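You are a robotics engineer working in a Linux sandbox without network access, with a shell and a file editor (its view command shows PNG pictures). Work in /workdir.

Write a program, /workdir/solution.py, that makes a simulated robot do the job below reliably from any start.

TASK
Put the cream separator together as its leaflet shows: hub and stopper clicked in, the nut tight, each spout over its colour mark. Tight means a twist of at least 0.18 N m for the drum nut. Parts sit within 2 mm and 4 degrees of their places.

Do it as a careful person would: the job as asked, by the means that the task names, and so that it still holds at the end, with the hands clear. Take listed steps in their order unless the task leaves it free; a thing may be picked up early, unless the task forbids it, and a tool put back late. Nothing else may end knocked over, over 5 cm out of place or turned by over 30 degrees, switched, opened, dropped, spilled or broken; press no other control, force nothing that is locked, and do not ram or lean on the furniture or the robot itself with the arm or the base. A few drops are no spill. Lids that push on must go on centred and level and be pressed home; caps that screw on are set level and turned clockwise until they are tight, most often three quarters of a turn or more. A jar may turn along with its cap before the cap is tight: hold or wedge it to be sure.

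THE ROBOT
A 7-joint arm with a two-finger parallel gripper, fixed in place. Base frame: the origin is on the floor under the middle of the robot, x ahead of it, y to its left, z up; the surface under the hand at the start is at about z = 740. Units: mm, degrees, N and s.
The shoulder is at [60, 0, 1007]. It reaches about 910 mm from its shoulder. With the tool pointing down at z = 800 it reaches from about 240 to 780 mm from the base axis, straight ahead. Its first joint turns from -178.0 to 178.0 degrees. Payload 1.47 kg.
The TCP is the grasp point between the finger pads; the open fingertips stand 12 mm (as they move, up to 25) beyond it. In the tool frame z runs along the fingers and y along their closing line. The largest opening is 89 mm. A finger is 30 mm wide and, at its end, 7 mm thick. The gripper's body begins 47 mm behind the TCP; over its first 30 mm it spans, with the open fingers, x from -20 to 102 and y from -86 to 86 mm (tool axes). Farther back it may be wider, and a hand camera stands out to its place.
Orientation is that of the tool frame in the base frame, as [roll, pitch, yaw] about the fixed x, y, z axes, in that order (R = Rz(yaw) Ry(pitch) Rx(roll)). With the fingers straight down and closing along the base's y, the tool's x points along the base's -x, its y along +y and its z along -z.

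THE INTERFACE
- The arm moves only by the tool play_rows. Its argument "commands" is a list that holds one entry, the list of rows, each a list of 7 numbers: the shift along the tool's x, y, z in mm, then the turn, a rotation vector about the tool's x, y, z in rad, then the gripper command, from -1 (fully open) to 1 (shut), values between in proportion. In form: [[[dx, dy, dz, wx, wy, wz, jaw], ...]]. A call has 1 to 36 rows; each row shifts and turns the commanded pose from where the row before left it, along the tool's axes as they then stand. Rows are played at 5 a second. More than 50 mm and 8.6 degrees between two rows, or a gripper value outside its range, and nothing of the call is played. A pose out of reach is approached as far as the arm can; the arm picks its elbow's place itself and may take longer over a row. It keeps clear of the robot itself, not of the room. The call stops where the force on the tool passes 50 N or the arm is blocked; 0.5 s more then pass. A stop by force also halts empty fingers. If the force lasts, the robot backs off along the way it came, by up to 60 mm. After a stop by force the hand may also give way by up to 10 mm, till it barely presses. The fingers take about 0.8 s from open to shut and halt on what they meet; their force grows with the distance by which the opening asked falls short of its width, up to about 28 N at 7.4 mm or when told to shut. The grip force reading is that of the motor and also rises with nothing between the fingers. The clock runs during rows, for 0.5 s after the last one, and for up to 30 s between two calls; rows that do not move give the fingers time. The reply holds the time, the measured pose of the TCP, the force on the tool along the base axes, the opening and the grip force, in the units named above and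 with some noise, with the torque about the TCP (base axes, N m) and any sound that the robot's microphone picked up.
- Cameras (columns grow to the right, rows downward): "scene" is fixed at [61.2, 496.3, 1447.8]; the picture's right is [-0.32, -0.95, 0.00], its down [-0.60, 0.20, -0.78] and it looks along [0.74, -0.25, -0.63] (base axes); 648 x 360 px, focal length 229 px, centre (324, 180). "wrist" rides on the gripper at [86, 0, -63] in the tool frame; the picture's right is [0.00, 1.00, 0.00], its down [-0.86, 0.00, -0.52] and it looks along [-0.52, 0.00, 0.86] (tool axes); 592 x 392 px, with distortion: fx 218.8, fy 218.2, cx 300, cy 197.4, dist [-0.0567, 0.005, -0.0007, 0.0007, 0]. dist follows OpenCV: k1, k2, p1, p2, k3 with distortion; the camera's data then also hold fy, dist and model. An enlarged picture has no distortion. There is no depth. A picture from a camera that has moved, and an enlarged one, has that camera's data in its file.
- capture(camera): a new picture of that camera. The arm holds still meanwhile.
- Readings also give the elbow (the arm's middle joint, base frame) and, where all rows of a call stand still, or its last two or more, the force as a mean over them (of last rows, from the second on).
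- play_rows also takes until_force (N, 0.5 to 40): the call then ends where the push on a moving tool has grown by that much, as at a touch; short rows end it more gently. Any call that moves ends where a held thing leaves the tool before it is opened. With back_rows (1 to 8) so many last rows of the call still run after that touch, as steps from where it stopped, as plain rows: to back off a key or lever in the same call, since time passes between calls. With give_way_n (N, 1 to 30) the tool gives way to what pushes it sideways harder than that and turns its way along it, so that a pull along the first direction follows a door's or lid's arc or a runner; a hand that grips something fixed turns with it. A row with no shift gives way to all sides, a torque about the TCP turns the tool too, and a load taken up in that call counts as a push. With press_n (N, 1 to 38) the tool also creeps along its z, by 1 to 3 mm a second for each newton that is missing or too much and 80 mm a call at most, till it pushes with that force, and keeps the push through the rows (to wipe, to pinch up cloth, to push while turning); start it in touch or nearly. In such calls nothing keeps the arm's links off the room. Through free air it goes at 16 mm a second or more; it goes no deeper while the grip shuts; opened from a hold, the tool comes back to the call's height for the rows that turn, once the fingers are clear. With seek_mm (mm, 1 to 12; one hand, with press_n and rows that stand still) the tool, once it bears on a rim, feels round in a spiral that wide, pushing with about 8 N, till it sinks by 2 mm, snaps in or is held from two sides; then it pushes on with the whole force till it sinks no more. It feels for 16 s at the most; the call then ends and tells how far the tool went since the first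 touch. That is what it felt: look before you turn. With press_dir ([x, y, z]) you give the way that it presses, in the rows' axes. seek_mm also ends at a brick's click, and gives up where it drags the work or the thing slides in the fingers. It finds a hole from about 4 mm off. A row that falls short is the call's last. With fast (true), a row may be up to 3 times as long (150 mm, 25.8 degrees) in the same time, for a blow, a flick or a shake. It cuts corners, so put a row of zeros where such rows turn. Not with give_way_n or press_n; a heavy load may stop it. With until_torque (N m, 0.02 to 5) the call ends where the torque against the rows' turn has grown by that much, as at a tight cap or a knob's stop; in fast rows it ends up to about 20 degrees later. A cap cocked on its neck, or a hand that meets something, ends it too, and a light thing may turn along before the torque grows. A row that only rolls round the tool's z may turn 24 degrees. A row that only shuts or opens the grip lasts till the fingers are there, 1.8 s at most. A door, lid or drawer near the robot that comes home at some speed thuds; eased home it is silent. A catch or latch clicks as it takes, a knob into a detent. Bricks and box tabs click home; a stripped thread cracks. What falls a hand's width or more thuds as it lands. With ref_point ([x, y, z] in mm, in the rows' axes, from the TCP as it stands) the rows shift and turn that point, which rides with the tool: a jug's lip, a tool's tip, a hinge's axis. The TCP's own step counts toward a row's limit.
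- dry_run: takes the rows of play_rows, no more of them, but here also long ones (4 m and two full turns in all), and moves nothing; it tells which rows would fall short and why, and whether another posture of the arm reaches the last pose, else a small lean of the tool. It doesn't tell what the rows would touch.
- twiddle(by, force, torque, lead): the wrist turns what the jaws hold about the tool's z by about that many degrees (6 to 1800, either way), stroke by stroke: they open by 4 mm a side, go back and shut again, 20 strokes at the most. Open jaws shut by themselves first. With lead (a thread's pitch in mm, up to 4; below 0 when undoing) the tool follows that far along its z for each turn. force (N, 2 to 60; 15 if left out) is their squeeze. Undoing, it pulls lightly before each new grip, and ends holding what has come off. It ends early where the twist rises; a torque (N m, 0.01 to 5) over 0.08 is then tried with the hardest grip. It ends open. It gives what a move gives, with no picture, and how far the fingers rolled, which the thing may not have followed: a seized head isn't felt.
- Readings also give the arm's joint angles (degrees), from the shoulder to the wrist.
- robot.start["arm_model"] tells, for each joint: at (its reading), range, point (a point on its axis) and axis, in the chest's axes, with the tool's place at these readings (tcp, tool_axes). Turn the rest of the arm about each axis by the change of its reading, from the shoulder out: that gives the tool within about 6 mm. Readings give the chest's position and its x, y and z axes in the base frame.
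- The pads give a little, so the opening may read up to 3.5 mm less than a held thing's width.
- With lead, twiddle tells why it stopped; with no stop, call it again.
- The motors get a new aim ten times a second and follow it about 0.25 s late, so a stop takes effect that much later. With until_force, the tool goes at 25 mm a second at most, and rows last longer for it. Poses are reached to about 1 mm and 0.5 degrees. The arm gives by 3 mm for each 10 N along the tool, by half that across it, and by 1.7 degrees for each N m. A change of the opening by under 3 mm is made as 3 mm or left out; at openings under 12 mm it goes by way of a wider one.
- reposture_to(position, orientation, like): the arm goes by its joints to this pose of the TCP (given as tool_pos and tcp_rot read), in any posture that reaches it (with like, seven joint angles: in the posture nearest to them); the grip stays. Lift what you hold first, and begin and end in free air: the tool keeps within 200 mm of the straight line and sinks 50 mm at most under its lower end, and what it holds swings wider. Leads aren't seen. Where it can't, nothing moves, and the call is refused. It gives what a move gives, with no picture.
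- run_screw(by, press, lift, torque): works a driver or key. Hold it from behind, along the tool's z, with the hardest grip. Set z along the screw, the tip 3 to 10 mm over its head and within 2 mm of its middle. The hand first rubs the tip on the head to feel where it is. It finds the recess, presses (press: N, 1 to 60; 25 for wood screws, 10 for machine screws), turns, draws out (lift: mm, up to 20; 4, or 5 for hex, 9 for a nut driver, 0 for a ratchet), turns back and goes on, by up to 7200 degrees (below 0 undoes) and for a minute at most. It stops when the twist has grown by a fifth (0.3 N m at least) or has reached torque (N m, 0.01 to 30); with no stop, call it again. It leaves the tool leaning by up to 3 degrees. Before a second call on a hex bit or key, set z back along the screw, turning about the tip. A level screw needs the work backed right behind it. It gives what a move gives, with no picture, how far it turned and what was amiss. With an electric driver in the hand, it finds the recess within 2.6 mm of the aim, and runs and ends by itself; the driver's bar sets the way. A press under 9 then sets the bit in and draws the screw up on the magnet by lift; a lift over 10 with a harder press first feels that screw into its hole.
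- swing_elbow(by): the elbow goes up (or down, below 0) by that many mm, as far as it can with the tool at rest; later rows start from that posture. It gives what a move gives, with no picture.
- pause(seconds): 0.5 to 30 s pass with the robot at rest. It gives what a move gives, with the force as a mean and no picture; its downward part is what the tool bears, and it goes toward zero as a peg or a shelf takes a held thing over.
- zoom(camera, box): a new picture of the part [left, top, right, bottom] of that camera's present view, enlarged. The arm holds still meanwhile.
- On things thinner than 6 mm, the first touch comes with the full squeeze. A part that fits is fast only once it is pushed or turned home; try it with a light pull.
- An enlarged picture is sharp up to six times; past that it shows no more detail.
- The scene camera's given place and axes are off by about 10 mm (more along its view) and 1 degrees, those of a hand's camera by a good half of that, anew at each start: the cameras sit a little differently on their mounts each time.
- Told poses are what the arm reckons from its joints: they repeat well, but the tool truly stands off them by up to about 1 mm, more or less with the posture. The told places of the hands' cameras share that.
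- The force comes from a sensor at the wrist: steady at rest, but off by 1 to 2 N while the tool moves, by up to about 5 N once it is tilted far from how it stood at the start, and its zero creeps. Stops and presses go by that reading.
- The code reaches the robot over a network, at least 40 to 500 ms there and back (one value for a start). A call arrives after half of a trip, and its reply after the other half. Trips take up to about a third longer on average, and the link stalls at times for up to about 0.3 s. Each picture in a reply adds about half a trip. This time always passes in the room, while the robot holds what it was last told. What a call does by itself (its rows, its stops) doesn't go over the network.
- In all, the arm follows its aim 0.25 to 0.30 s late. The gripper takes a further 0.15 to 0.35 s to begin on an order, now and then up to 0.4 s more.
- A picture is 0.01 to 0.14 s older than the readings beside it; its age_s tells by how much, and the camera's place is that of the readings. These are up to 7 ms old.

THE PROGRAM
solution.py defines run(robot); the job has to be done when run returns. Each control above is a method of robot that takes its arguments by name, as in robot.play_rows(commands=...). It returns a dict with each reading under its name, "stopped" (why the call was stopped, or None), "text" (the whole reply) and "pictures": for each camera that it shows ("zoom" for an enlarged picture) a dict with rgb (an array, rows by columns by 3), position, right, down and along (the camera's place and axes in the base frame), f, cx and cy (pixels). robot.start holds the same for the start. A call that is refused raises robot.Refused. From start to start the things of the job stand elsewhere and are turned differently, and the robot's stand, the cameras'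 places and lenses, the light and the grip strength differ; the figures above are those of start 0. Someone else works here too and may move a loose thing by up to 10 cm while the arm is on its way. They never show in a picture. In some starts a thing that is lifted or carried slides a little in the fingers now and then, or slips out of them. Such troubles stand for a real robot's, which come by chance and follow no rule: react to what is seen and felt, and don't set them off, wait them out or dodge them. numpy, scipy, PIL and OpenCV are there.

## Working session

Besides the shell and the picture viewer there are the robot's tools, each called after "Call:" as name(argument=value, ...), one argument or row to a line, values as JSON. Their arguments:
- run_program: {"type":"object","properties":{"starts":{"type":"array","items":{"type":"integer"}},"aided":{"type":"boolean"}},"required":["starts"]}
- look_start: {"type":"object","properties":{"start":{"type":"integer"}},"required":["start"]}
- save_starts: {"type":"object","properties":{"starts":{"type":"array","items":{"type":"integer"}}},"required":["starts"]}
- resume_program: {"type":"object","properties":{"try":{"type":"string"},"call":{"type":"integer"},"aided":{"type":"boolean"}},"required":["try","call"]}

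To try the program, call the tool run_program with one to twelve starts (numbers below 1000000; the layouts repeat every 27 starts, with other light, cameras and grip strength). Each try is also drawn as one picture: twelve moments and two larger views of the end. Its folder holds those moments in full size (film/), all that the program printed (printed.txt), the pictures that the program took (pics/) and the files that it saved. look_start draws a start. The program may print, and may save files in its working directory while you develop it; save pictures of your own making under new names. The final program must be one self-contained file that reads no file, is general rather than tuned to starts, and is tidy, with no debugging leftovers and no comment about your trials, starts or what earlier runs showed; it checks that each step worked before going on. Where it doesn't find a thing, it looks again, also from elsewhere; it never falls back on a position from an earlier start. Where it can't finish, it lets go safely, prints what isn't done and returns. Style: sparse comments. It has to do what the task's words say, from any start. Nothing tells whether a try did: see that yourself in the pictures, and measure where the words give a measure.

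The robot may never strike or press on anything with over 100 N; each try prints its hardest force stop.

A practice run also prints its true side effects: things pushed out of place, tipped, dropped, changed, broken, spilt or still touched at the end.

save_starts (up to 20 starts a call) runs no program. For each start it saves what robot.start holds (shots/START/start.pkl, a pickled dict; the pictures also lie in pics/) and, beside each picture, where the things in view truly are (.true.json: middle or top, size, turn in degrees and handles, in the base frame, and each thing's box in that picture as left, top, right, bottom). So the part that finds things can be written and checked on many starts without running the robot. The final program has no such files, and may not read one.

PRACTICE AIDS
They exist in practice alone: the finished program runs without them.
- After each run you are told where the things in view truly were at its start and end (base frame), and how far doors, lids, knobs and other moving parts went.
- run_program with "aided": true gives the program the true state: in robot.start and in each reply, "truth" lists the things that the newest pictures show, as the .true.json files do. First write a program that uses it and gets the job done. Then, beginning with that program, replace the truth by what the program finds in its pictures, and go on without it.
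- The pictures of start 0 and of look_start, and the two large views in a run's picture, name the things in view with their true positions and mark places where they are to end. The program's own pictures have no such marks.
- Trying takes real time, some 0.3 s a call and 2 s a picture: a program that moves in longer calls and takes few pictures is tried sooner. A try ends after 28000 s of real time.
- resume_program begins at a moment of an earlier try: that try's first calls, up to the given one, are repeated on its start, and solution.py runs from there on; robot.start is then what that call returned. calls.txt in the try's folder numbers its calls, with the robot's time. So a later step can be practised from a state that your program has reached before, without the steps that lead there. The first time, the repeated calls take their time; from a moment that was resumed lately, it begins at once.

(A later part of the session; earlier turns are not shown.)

Call:
run_program(
  starts=[17,19,21,22,24,25,26,16],
  aided=true,
)

```text
start 17: the program ran to its end; ended at 1781 s after 601 calls; force stops 1, the hardest at 50 N; side effects: none; picture: runs/063_start17/film.png
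truly, at the start (base frame, mm): separator housing middle [484.0, 377.0, 790.0], turned -45.0 degrees; rubber gasket middle [237.0, 467.0, 760.0], turned -48.0 degrees; cone disc middle [202.0, 411.0, 755.0], turned 166.0 degrees; cone disc middle [254.0, 598.0, 767.0], turned -48.0 degrees; cone disc middle [311.0, 534.0, 767.0], turned -48.0 degrees; cone disc middle [403.0, 500.0, 759.0], turned -98.0 degrees; cone disc middle [158.0, 655.0, 759.0], turned -38.0 degrees; long necked disc middle [180.0, 532.0, 770.0], turned -48.0 degrees; drum hood middle [407.0, 623.0, 777.0], turned -26.0 degrees; skim milk spout middle [561.0, 171.0, 771.0], turned 91.0 degrees; cream spout middle [649.0, 34.0, 771.0], turned 33.0 degrees; float chamber middle [321.0, 734.0, 766.0], turned -85.0 degrees; hollow float middle [787.0, 134.0, 758.0], turned -32.0 degrees; milk bowl middle [696.0, 241.0, 783.0], turned -47.0 degrees; drum hub middle [531.0, 559.0, 764.0], turned -4.0 degrees; drum nut middle [293.0, 404.0, 756.0], turned -48.0 degrees
truly, at the end (base frame, mm): separator housing middle [484.0, 377.0, 790.0], turned -45.0 degrees; skim milk spout middle [456.0, 378.0, 851.0], turned -90.0 degrees; cream spout middle [483.0, 350.0, 887.0], turned -1.0 degrees; float chamber middle [484.0, 377.0, 918.0], turned -124.0 degrees; milk bowl middle [484.0, 378.0, 961.0], turned -27.0 degrees; milk stopper middle [880.0, 179.0, 755.0], turned 75.0 degrees; spout board middle [671.0, 162.0, 752.0], turned -47.0 degrees; cheese press leaflet middle [939.0, 438.0, 873.0], turned -45.0 degrees
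Stopped: the stopper could not be put on. Not done: stopper.

start 19: the program ran to its end; ended at 1678 s after 662 calls; force stops 0; side effects: none; picture: runs/063_start19/film.png
truly, at the start (base frame, mm): separator housing middle [446.0, 19.0, 790.0], turned -89.0 degrees; rubber gasket middle [318.0, 256.0, 760.0], turned -90.0 degrees; cone disc middle [355.0, 328.0, 759.0], turned 1.0 degrees; cone disc middle [419.0, 341.0, 767.0], turned -90.0 degrees; cone disc middle [418.0, 255.0, 767.0], turned -90.0 degrees; cone disc middle [417.0, 169.0, 767.0], turned -90.0 degrees; cone disc middle [263.0, 464.0, 754.0], turned -137.0 degrees; long necked disc middle [278.0, 343.0, 762.0], turned -172.0 degrees; drum hood middle [490.0, 304.0, 777.0], turned -98.0 degrees; skim milk spout middle [357.0, -183.0, 771.0], turned 46.0 degrees; cream spout middle [325.0, -343.0, 771.0], turned -12.0 degrees; float chamber middle [559.0, 431.0, 765.0], turned -94.0 degrees; hollow float middle [476.0, -429.0, 758.0], turned 47.0 degrees; milk bowl middle [583.0, -250.0, 783.0], turned 32.0 degrees; drum hub middle [648.0, 120.0, 760.0], turned 2.0 degrees; drum nut middle [282.0, 172.0, 756.0], turned 15.0 degrees
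truly, at the end (base frame, mm): separator housing middle [446.0, 19.0, 790.0], turned -89.0 degrees; skim milk spout middle [426.0, 38.0, 851.0], turned -134.0 degrees; cream spout middle [427.0, -1.0, 887.0], turned -43.0 degrees; float chamber middle [446.0, 19.0, 918.0], turned -95.0 degrees; milk bowl middle [446.0, 19.0, 961.0], turned 52.0 degrees; milk stopper middle [446.0, 19.0, 973.0], turned -72.0 degrees
The cream separator is put together.

start 21: the program ran to its end; ended at 1454 s after 573 calls; force stops 0; side effects: none; picture: runs/063_start21/film.png
truly, at the start (base frame, mm): separator housing middle [406.0, 54.0, 790.0], turned -84.0 degrees; rubber gasket middle [379.0, 294.0, 760.0], turned -91.0 degrees; cone disc middle [480.0, 465.0, 767.0], turned -91.0 degrees; cone disc middle [355.0, 413.0, 759.0], turned 54.0 degrees; cone disc middle [478.0, 293.0, 767.0], turned -91.0 degrees; cone disc middle [549.0, 208.0, 759.0], turned 6.0 degrees; cone disc middle [374.0, 509.0, 757.0], turned 94.0 degrees; long necked disc middle [322.0, 272.0, 761.0], turned 82.0 degrees; drum hood middle [589.0, 305.0, 777.0], turned -91.0 degrees; skim milk spout middle [442.0, -200.0, 771.0], turned 101.0 degrees; cream spout middle [407.0, -387.0, 765.0], turned -2.0 degrees; float chamber middle [661.0, 416.0, 764.0], turned -171.0 degrees; hollow float middle [618.0, -366.0, 758.0], turned -154.0 degrees; milk bowl middle [631.0, -178.0, 783.0], turned -91.0 degrees; drum hub middle [619.0, 225.0, 770.0], turned 113.0 degrees; drum nut middle [391.0, 199.0, 756.0], turned -172.0 degrees
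truly, at the end (base frame, mm): separator housing middle [406.0, 54.0, 790.0], turned -84.0 degrees; skim milk spout middle [385.0, 71.0, 851.0], turned -129.0 degrees; cream spout middle [388.0, 33.0, 887.0], turned -40.0 degrees; float chamber middle [406.0, 55.0, 918.0], turned -89.0 degrees; milk bowl middle [407.0, 55.0, 961.0], turned -70.0 degrees; milk stopper middle [407.0, 55.0, 973.0], turned 77.0 degrees
The cream separator is put together.

start 22: the program ran to its end; ended at 1765 s after 737 calls; force stops 0; side effects: none; picture: runs/063_start22/film.png
truly, at the start (base frame, mm): separator housing middle [426.0, 28.0, 790.0], turned -177.0 degrees; rubber gasket middle [335.0, 247.0, 760.0], turned -90.0 degrees; cone disc middle [435.0, 419.0, 767.0], turned -90.0 degrees; cone disc middle [435.0, 333.0, 767.0], turned -90.0 degrees; cone disc middle [360.0, 197.0, 759.0], turned -96.0 degrees; cone disc middle [435.0, 161.0, 767.0], turned -90.0 degrees; cone disc middle [275.0, 454.0, 754.0], turned 67.0 degrees; long necked disc middle [290.0, 193.0, 762.0], turned 177.0 degrees; drum hood middle [545.0, 260.0, 777.0], turned -90.0 degrees; skim milk spout middle [390.0, -172.0, 771.0], turned 44.0 degrees; cream spout middle [351.0, -331.0, 771.0], turned -14.0 degrees; float chamber middle [548.0, 408.0, 766.0], turned 160.0 degrees; hollow float middle [614.0, -437.0, 755.0], turned 152.0 degrees; milk bowl middle [533.0, -224.0, 783.0], turned -94.0 degrees; drum hub middle [612.0, 154.0, 764.0], turned 4.0 degrees; drum nut middle [310.0, 130.0, 756.0], turned 100.0 degrees
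truly, at the end (base frame, mm): separator housing middle [426.0, 28.0, 790.0], turned -176.0 degrees; skim milk spout middle [445.0, 49.0, 851.0], turned 138.0 degrees; cream spout middle [406.0, 47.0, 887.0], turned -132.0 degrees; float chamber middle [426.0, 29.0, 918.0], turned 82.0 degrees; milk bowl middle [427.0, 28.0, 961.0], turned -74.0 degrees; milk stopper middle [427.0, 28.0, 973.0], turned -112.0 degrees
The cream separator is put together.

start 24: the program ran to its end; ended at 1606 s after 678 calls; force stops 1, the hardest at 50 N; side effects: none; picture: runs/063_start24/film.png
truly, at the start (base frame, mm): separator housing middle [524.0, 121.0, 790.0], turned -86.0 degrees; rubber gasket middle [399.0, 347.0, 760.0], turned -89.0 degrees; cone disc middle [436.0, 540.0, 759.0], turned -78.0 degrees; cone disc middle [528.0, 381.0, 759.0], turned 48.0 degrees; cone disc middle [455.0, 335.0, 763.0], turned -84.0 degrees; cone disc middle [502.0, 263.0, 767.0], turned -89.0 degrees; cone disc middle [362.0, 529.0, 759.0], turned -164.0 degrees; long necked disc middle [335.0, 344.0, 758.0], turned -149.0 degrees; drum hood middle [644.0, 368.0, 777.0], turned -33.0 degrees; skim milk spout middle [464.0, -77.0, 771.0], turned 40.0 degrees; cream spout middle [413.0, -232.0, 771.0], turned -18.0 degrees; float chamber middle [605.0, 567.0, 765.0], turned 28.0 degrees; hollow float middle [672.0, -310.0, 757.0], turned -175.0 degrees; milk bowl middle [603.0, -139.0, 783.0], turned -98.0 degrees; drum hub middle [610.0, 276.0, 770.0], turned -167.0 degrees; drum nut middle [344.0, 258.0, 753.0], turned -59.0 degrees
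truly, at the end (base frame, mm): separator housing middle [524.0, 121.0, 790.0], turned -86.0 degrees; skim milk spout middle [503.0, 139.0, 851.0], turned -131.0 degrees; cream spout middle [507.0, 100.0, 887.0], turned -41.0 degrees; float chamber middle [524.0, 121.0, 918.0], turned -52.0 degrees; milk bowl middle [525.0, 121.0, 961.0], turned -59.0 degrees; milk stopper middle [525.0, 121.0, 973.0], turned -76.0 degrees
The cream separator is put together.

start 25: the program ran to its end; ended at 2044 s after 832 calls; force stops 0; side effects: none; picture: runs/063_start25/film.png
truly, at the start (base frame, mm): separator housing middle [408.0, -72.0, 790.0], turned -91.0 degrees; rubber gasket middle [335.0, 147.0, 760.0], turned -90.0 degrees; cone disc middle [421.0, 354.0, 759.0], turned 159.0 degrees; cone disc middle [435.0, 233.0, 767.0], turned -90.0 degrees; cone disc middle [435.0, 147.0, 767.0], turned -90.0 degrees; cone disc middle [435.0, 61.0, 767.0], turned -90.0 degrees; cone disc middle [279.0, 358.0, 754.0], turned 145.0 degrees; long necked disc middle [334.0, 276.0, 762.0], turned 154.0 degrees; drum hood middle [597.0, 168.0, 777.0], turned -154.0 degrees; skim milk spout middle [388.0, -274.0, 771.0], turned 85.0 degrees; cream spout middle [401.0, -545.0, 771.0], turned 2.0 degrees; float chamber middle [618.0, 357.0, 762.0], turned 125.0 degrees; hollow float middle [565.0, -485.0, 758.0], turned 168.0 degrees; milk bowl middle [585.0, -318.0, 783.0], turned -93.0 degrees; drum hub middle [603.0, 102.0, 765.0], turned 73.0 degrees; drum nut middle [335.0, 62.0, 756.0], turned -90.0 degrees
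truly, at the end (base frame, mm): separator housing middle [408.0, -72.0, 790.0], turned -91.0 degrees; skim milk spout middle [389.0, -53.0, 851.0], turned -135.0 degrees; cream spout middle [390.0, -91.0, 887.0], turned -47.0 degrees; float chamber middle [409.0, -72.0, 918.0], turned 25.0 degrees; milk bowl middle [409.0, -72.0, 961.0], turned -51.0 degrees; milk stopper middle [409.0, -72.0, 973.0], turned -78.0 degrees
The cream separator is put together.

start 26: the program ran to its end; ended at 3027 s after 1506 calls; force stops 1, the hardest at 50 N; side effects: none; picture: runs/063_start26/film.png
truly, at the start (base frame, mm): separator housing middle [371.0, 322.0, 790.0], turned -45.0 degrees; rubber gasket middle [113.0, 400.0, 760.0], turned -45.0 degrees; cone disc middle [64.0, 593.0, 767.0], turned -45.0 degrees; cone disc middle [124.0, 532.0, 767.0], turned -45.0 degrees; cone disc middle [226.0, 497.0, 759.0], turned 74.0 degrees; cone disc middle [245.0, 409.0, 767.0], turned -45.0 degrees; cone disc middle [36.0, 520.0, 759.0], turned -32.0 degrees; long necked disc middle [60.0, 422.0, 762.0], turned 85.0 degrees; drum hood middle [318.0, 599.0, 774.0], turned -44.0 degrees; skim milk spout middle [453.0, 130.0, 771.0], turned 91.0 degrees; cream spout middle [592.0, -98.0, 766.0], turned 69.0 degrees; float chamber middle [171.0, 717.0, 763.0], turned 29.0 degrees; hollow float middle [718.0, 114.0, 758.0], turned -47.0 degrees; milk bowl middle [662.0, 262.0, 782.0], turned -156.0 degrees; drum hub middle [449.0, 514.0, 759.0], turned 27.0 degrees; drum nut middle [207.0, 337.0, 756.0], turned -109.0 degrees
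truly, at the end (base frame, mm): separator housing middle [371.0, 321.0, 790.0], turned -45.0 degrees; rubber gasket middle [370.0, 320.0, 835.0], turned -48.0 degrees; long necked disc middle [339.0, 166.0, 752.0], turned 61.0 degrees; drum hood middle [293.0, 491.0, 777.0], turned -72.0 degrees; skim milk spout middle [453.0, 130.0, 771.0], turned 91.0 degrees; cream spout middle [592.0, -98.0, 766.0], turned 69.0 degrees; float chamber middle [171.0, 717.0, 763.0], turned 29.0 degrees; milk bowl middle [662.0, 262.0, 782.0], turned -156.0 degrees; drum hub middle [370.0, 321.0, 865.0], turned 19.0 degrees; drum nut middle [207.0, 337.0, 756.0], turned -109.0 degrees; drum board middle [161.0, 508.0, 758.0], turned -45.0 degrees; separator leaflet middle [453.0, 714.0, 873.0], turned -49.0 degrees
Stopped: the hood could not be put on. Not done: hood, nut, skim milk spout, cream spout,

start 16: the program ran to its end; ended at 1587 s after 670 calls; force stops 0; side effects: none; picture: runs/063_start16/film.png
truly, at the start (base frame, mm): separator housing middle [440.0, -35.0, 790.0], turned -90.0 degrees; rubber gasket middle [327.0, 206.0, 760.0], turned -85.0 degrees; cone disc middle [372.0, 424.0, 758.0], turned 100.0 degrees; cone disc middle [468.0, 311.0, 759.0], turned 116.0 degrees; cone disc middle [356.0, 303.0, 759.0], turned -126.0 degrees; cone disc middle [469.0, 111.0, 759.0], turned 157.0 degrees; cone disc middle [455.0, 390.0, 759.0], turned -165.0 degrees; long necked disc middle [277.0, 238.0, 762.0], turned -88.0 degrees; drum hood middle [558.0, 207.0, 777.0], turned -124.0 degrees; skim milk spout middle [379.0, -227.0, 771.0], turned 46.0 degrees; cream spout middle [345.0, -386.0, 771.0], turned -12.0 degrees; float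 chamber middle [590.0, 358.0, 765.0], turned -73.0 degrees; hollow float middle [612.0, -469.0, 756.0], turned 100.0 degrees; milk bowl middle [602.0, -245.0, 783.0], turned -15.0 degrees; drum hub middle [569.0, 119.0, 765.0], turned -174.0 degrees; drum nut middle [304.0, 78.0, 755.0], turned -23.0 degrees
truly, at the end (base frame, mm): separator housing middle [503.0, -30.0, 790.0], turned -90.0 degrees; skim milk spout middle [483.0, -11.0, 851.0], turned -135.0 degrees; cream spout middle [484.0, -50.0, 887.0], turned -46.0 degrees; float chamber middle [504.0, -30.0, 918.0], turned -113.0 degrees; milk bowl middle [503.0, -30.0, 961.0], turned 25.0 degrees; milk stopper middle [503.0, -30.0, 973.0], turned -100.0 degrees
The cream separator is put together.
```

```bash
cd /workdir; dev/lg 063_start17 | awk -F'[][]' '$2>=455' | grep -v "tower True\|^\[[0-9]*\] \(milk\|cream\|skim\|float\|nut\|gasket\)" | cut -c1-170 | head -70; N=45 W=170 dev/sm 063_start26
```

```text
[458] gripped w 4.5 reach 14 short -0.2
[459] mark 269.8 rel 44.8
[461] held 0.57 shift [-1.0,-0.1,-0.9] turn 0.6 err [0.6,1.5,-0.3] tilt 0.6/1 yaw -1.0
[463] held 0.63 shift [-0.0,-0.0,-0.0] turn 0.0 err [0.1,1.2,-0.3] tilt 0.3/0 yaw 0.6
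[465] held 0.67 shift [-0.1,-0.1,0.2] turn 0.2 err [0.5,2.0,-0.7] tilt 0.3/0 yaw 1.0
[467] lowered True [[0.1,1.0,-0.7]] F [0.1,0.1,-0.2] w 4.5
[470] inspect True 0.74 [-0.3,0.4,-0.0] err [0.2,1.4,-0.6] tilt 0.0/0 yaw -0.7 views 1
[475] gauge [(-41,29),(49,29)] err [0.4,1.4,-0.5] t hood +0.3-0.5 skim mi -0.5+0.6 cream s -0.3+0.6
[475] == MOUNTED cream spout 126 call 475
[475] plan float chamber cost 1.5 w 4.6 lean 8 tool tilt 8 [274.7,706.0,788.4]
[479] confirm float chamber moved 0.6 0.81 err [0.6,0.3,-0.6] tilt 0.2/0
[483] gripped w 4.8 reach 14 short 0.2
[486] held 0.72 shift [0.9,-0.5,-0.0] turn 0.0 err [-0.1,1.1,-0.1] tilt 0.3/0
[488] held 0.75 shift [0.1,0.1,0.2] turn 0.0 err [0.4,1.1,-0.5] tilt 0.3/0
[490] held 0.76 shift [0.0,-0.0,-0.0] turn 0.0 err [0.1,0.8,-0.4] tilt 0.3/0
[492] lowered True [[0.0,-0.6,0.4]] F [-0.2,0.3,0.0] w 4.8
[495] inspect True 0.75 [0.1,-0.8,0.0] err [0.5,0.4,-0.6] tilt 0.0/0 views 1
[500] gauge [(-41,29),(48,29)] err [0.7,1.1,-0.5] t skim mi -0.5+0.7 cream s -0.5-0.1 float c +0.1-0.5
[500] == MOUNTED float chamber 162 call 500
[500] plan float cost 1.7 w 48 lean 8 tool tilt 8 [785.8,136.7,781.7]
[503] confirm float moved 0.7 0.91 err [-0.1,1.4,-0.0] tilt 0.0/0
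[507] gripped w 47.1 reach 5 short -0.1
[511] held 0.61 shift [-0.6,-0.1,1.1] turn 2.3 err [0.5,0.4,-0.4] tilt 2.3/0
[513] held 0.72 shift [-0.2,-0.1,0.2] turn 0.5 err [0.3,0.6,-1.1] tilt 0.5/2
[515] lowered True [[0.5,0.4,-0.1]] F [-0.4,-0.2,0.0] w 47.1
[518] inspect True 0.75 [0.5,-0.1,0.0] err [0.0,1.2,-0.6] tilt 0.0/0 views 1
[523] gauge [(-41,29),(48,29)] err [0.3,0.9,-0.5] t skim mi -0.5+0.6 cream s -0.4-0.0 float c +0.2-0.5 float +0.6-0.0
[523] == MOUNTED float 171 call 523
[523] plan milk bowl cost 1.0 w 21.6 lean 4 tool tilt 4 [697.1,242.3,787.9]
[526] confirm FAILED 0.05 err [-2.8,68.1,8.0] tilt 0.0/0
[526] !! Trying again: the milk bowl is not where it was.
[531] search ['milk bowl'] [('milk bowl',[702.0,172.6,782.5],'0.73','err [1.0,0.6,-0.5] tilt 0.4/0')]
[531] plan milk bowl cost 1.4 w 21.6 lean 0 tool tilt 0 [702.0,172.6,786.4]
[534] confirm milk bowl moved 0.4 0.71 err [0.7,0.6,-0.7] tilt 0.1/0
[538] gripped w 21.6 reach 9 short -0.4
[541] held 0.69 shift [-0.0,-0.0,0.1] turn 0.1 err [0.3,0.2,-0.1] tilt 0.1/0
[543] held 0.70 shift [-0.0,0.0,-0.0] turn 0.0 err [0.6,1.2,-0.6] tilt 0.1/0
[545] held 0.70 shift [0.0,0.0,0.0] turn 0.0 err [0.2,0.2,-0.5] tilt 0.1/0
[547] lowered True [[0.1,0.5,-0.0]] F [-0.2,0.2,-0.2] w 21.6
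[550] tower False 0.10 [484.2,378.5,739.4] err [0.2,1.5,-0.5] tilt 0.0/0
[550] inspect True 0.69 [0.4,0.2,-0.0] err [0.6,0.7,-0.6] tilt 0.0/0 views 1
[555] gauge [(-71,29),(63,29)] err [0.5,1.1,-0.5] t skim mi -0.3+0.3 cream s -0.5+0.1 float c +0.3-0.5 milk bo +0.1+0.3
[555] == MOUNTED milk bowl 188 call 555
[555] plan stopper None
[555] plan stopper None
[555] !! Trying again: there is no way to take the stopper.
[559] search ['stopper'] [('stopper',[879.2,181.0,757.4],'0.59','no truth')]
[559] plan stopper None
[559] plan stopper None
[559] !! Trying again: there is no way to take the stopper.
[563] search ['stopper'] [('stopper',[880.3,180.1,754.8],'0.73','no truth')]
[563] plan stopper None
[563] plan stopper None
[563] !! Trying again: there is no way to take the stopper.
[567] search ['stopper'] [('stopper',[879.5,180.5,757.1],'0.61','no truth')]
[567] plan stopper None
[567] plan stopper None
[567] !! Trying again: there is no way to take the stopper.
[571] search ['stopper'] [('stopper',[880.0,179.9,755.9],'0.72','no truth')]
[571] plan stopper None
[571] plan stopper None
[571] !! Trying again: there is no way to take the stopper.
[575] search ['stopper'] [('stopper',[879.1,180.5,757.4],'0.60','no truth')]
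[575] plan stopper None
[575] plan stopper None
[575] !! Trying again: there is no way to take the stopper.
[579] search ['stopper'] [('stopper',[880.2,180.0,754.5],'0.71','no truth')]
[579] plan stopper None
[579] plan stopper None
[579] !! Trying again: there is no way to take the stopper.
## 063_start26 mounted 8
[84] . play_rows 84 stopped in row 1: the held thing left the tool; the commanded pose is [] [452.5,501.7,810.3] F [-0.1,0.2,-0.3] w 0.0
[84] !! Trying again: the hub slipped out of the fingers.
[89] search ['hub'] [('hub',[451.2,503.1,759.5],'0.55','err [-0.8,1.1,-0.5] tilt 107.7/108')]
[101] tower False 0.00 [370.6,322.8,738.9] err [-0.4,0.8,-1.0] tilt 0.0/0
[108] tower False 0.00 [370.3,323.0,738.9] err [-0.7,1.0,-1.0] tilt 0.0/0
[110] tower False 0.00 [370.3,323.0,738.9] err [-0.7,1.0,-1.0] tilt 0.0/0
[138] . play_rows 138 stopped in row 1: the force on the tool passed its limit at 50 N (the ['heard: snap'] [372.9,324.0,928.7] F [-0.2,0.3,0.1] w 0.0
[282] . play_rows 282 stopped in row 12: the held thing left the tool; the commanded pose is [] [372.3,321.3,917.3] F [-0.2,-0.2,-0.2] w 28.8
[285] !! Trying again: the cone disc slipped out of the fingers.
[312] inspect False 0.79 [0.0,-0.0,3.0] err [-0.6,1.5,-0.2] tilt 0.2/0 views 2
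[312] !! Trying again: the cone disc does not sit right.
[399] inspect False 0.69 [-0.4,-0.2,3.6] err [-0.5,1.2,0.4] tilt 1.2/0 views 2
[399] !! Trying again: the long necked disc does not sit right.
[442] inspect False 0.72 [-0.4,0.0,3.2] err [-0.8,0.5,0.0] tilt 0.7/0 views 2
[442] !! Trying again: the long necked disc does not sit right.
[470] lowered False [[0.1,-0.6,38.4],[0.8,-0.7,38.9],[-0.7,0.7,38.6],[-0.6,-0.8,38.5],[0.1,0.7,38.4]] F [-0.3,0.3,0.3] w 50.0
[512] lowered False [[-0.6,1.9,19.6],[0.4,-0.9,20.2],[0.0,1.3,19.5],[-0.7,0.5,19.3],[0.7,0.3,19.3]] F [0.3,-0.1,-1.0] w 61.5
[538] lowered False [[0.5,-0.3,21.1],[0.5,-2.6,21.4],[0.2,2.8,20.5],[-1.3,-0.8,20.7],[1.6,1.6,20.1],[2.3,-0.2,20.3],[-1.9,0.2,19.8]] F [-0.3,-0.5,-1.4] w 61.2
[564] lowered False [[0.3,1.2,21.2],[1.2,-2.3,21.8],[-0.4,2.6,20.2],[-0.9,-0.9,20.3],[1.6,1.1,20.6],[2.5,-0.9,20.2],[-1.8,1.9,19.6]] F [-0.8,-0.9,-1.4] w 60.8
[572] laid [327.6,468.8,828.6] tool tilt 20
[572] !! Trying again: the hood did not go on.
[600] lowered False [[-1.1,1.3,21.5],[1.4,-0.5,21.0],[-0.9,0.5,21.3],[-0.5,-0.5,21.0],[0.1,1.3,21.2]] F [0.1,-0.3,-0.6] w 62.0
[624] lowered False [[0.9,-0.2,21.2],[2.1,-0.9,21.8],[-1.8,1.3,21.5],[0.2,-2.3,21.6],[0.0,2.5,21.5],[1.4,1.1,21.4],[-0.5,-0.5,21.3]] F [-0.3,-0.4,-0.8] w 62.0
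[648] lowered False [[0.5,-0.0,21.4],[2.7,-1.4,22.1],[-2.2,1.6,21.5],[-0.3,-3.3,22.0],[0.5,4.2,21.5],[2.5,1.6,21.6],[-2.2,-1.3,21.2]] F [-0.1,-0.4,-0.8] w 62.0
[656] laid [313.6,478.7,832.0] tool tilt 5
[656] !! Trying again: the hood did not go on.
[684] lowered False [[-0.3,1.3,21.3],[0.9,-0.4,21.1],[-1.5,0.9,21.0],[0.1,-0.9,21.5],[0.1,1.1,21.0]] F [-0.1,-0.2,-1.1] w 62.0
[708] lowered False [[-1.5,1.3,21.2],[1.7,-1.0,21.9],[-1.8,1.7,21.0],[0.5,-1.8,21.5],[0.2,2.1,21.0],[1.2,1.1,21.2],[-1.5,-0.9,20.7]] F [-0.1,-0.2,-1.0] w 62.0
[732] lowered False [[1.7,-0.0,21.1],[2.9,-1.3,21.8],[-2.3,1.8,21.3],[0.5,-2.6,21.8],[-0.5,3.5,21.0],[2.5,1.5,21.0],[-2.2,-1.1,21.1]] F [-0.1,0.0,-1.0] w 62.0
[740] laid [313.6,478.9,832.3] tool tilt 5
[740] !! Trying again: the hood did not go on.
[768] lowered False [[-1.0,1.1,20.9],[0.4,-0.4,20.7],[-0.6,0.8,20.7],[-0.3,-1.0,20.4],[0.2,1.2,20.5]] F [0.2,-0.4,-1.0] w 61.5
[792] lowered False [[0.2,0.1,20.7],[2.2,-0.9,21.9],[-1.8,1.4,20.8],[0.7,-1.9,21.7],[0.1,2.6,20.8],[1.1,1.2,20.8],[-0.8,-1.1,20.9]] F [0.0,-0.1,-1.0] w 61.5
[816] lowered False [[0.3,0.4,20.9],[2.6,-1.2,21.8],[-2.4,1.7,21.0],[0.4,-2.3,21.5],[0.2,2.9,20.7],[2.7,1.8,21.8],[-2.5,-1.0,20.7]] F [0.2,0.0,-1.0] w 61.5
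[824] laid [315.6,479.8,833.3] tool tilt 6
[824] !! Trying again: the hood did not go on.
[852] lowered False [[-0.9,1.8,21.0],[1.2,-0.5,20.9],[-1.4,0.5,21.0],[0.1,-0.5,20.8],[0.5,1.3,20.7]] F [0.2,-0.3,-0.9] w 61.5
[876] lowered False [[-1.1,1.4,20.8],[2.0,-1.1,21.8],[-1.8,1.0,20.8],[-0.2,-2.5,21.4],[-0.4,2.8,20.5],[1.4,1.0,20.6],[-1.5,-0.5,20.6]] F [0.2,-0.2,-1.1] w 61.5
[900] lowered False [[1.0,0.5,20.8],[3.3,-1.1,21.9],[-2.8,1.7,21.1],[-0.0,-2.6,21.7],[0.1,2.8,20.8],[2.6,2.1,20.9],[-2.1,-1.7,21.1]] F [0.4,-0.4,-1.1] w 61.5
[908] laid [312.1,476.0,832.0] tool tilt 6
[908] !! Trying again: the hood did not go on.
[935] lowered False [[0.1,-0.1,21.0],[0.8,-0.1,20.5],[-0.4,0.9,20.6],[-0.9,-0.5,20.5],[0.9,1.0,20.6]] F [0.5,0.2,-0.7] w 61.5
[959] lowered False [[-0.4,1.4,20.4],[1.8,-1.0,20.5],[-2.3,1.6,19.5],[-0.1,-1.9,20.1],[0.7,2.7,19.4],[1.6,0.3,19.9],[-1.8,-0.3,19.9]] F [0.5,0.0,-0.6] w 61.5
[985] lowered False [[0.4,1.0,20.9],[2.2,-2.0,21.9],[-1.8,2.0,20.4],[-1.0,-2.9,20.7],[1.4,3.3,20.1],[2.3,1.1,20.3],[-2.8,-0.7,19.6]] F [0.7,-0.4,-1.1] w 61.5
[993] laid [317.2,473.9,831.4] tool tilt 9
```

```bash
cd /workdir && wc -l src/*.py && ls runs | tail -20
```

```text
   133 src/a_geom.py
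   160 src/b_shapes.py
   264 src/c_vision.py
   259 src/d_detect.py
   139 src/e_scene.py
   144 src/f_arm.py
   114 src/g_grips.py
   320 src/h_worker.py
   755 src/i_job.py
  2288 total
058_start10
059_start23
060_start23
061_start10
061_start11
061_start15
061_start16
061_start5
061_start6
061_start7
061_start8
062_start16
063_start16
063_start17
063_start19
063_start21
063_start22
063_start24
063_start25
063_start26
```

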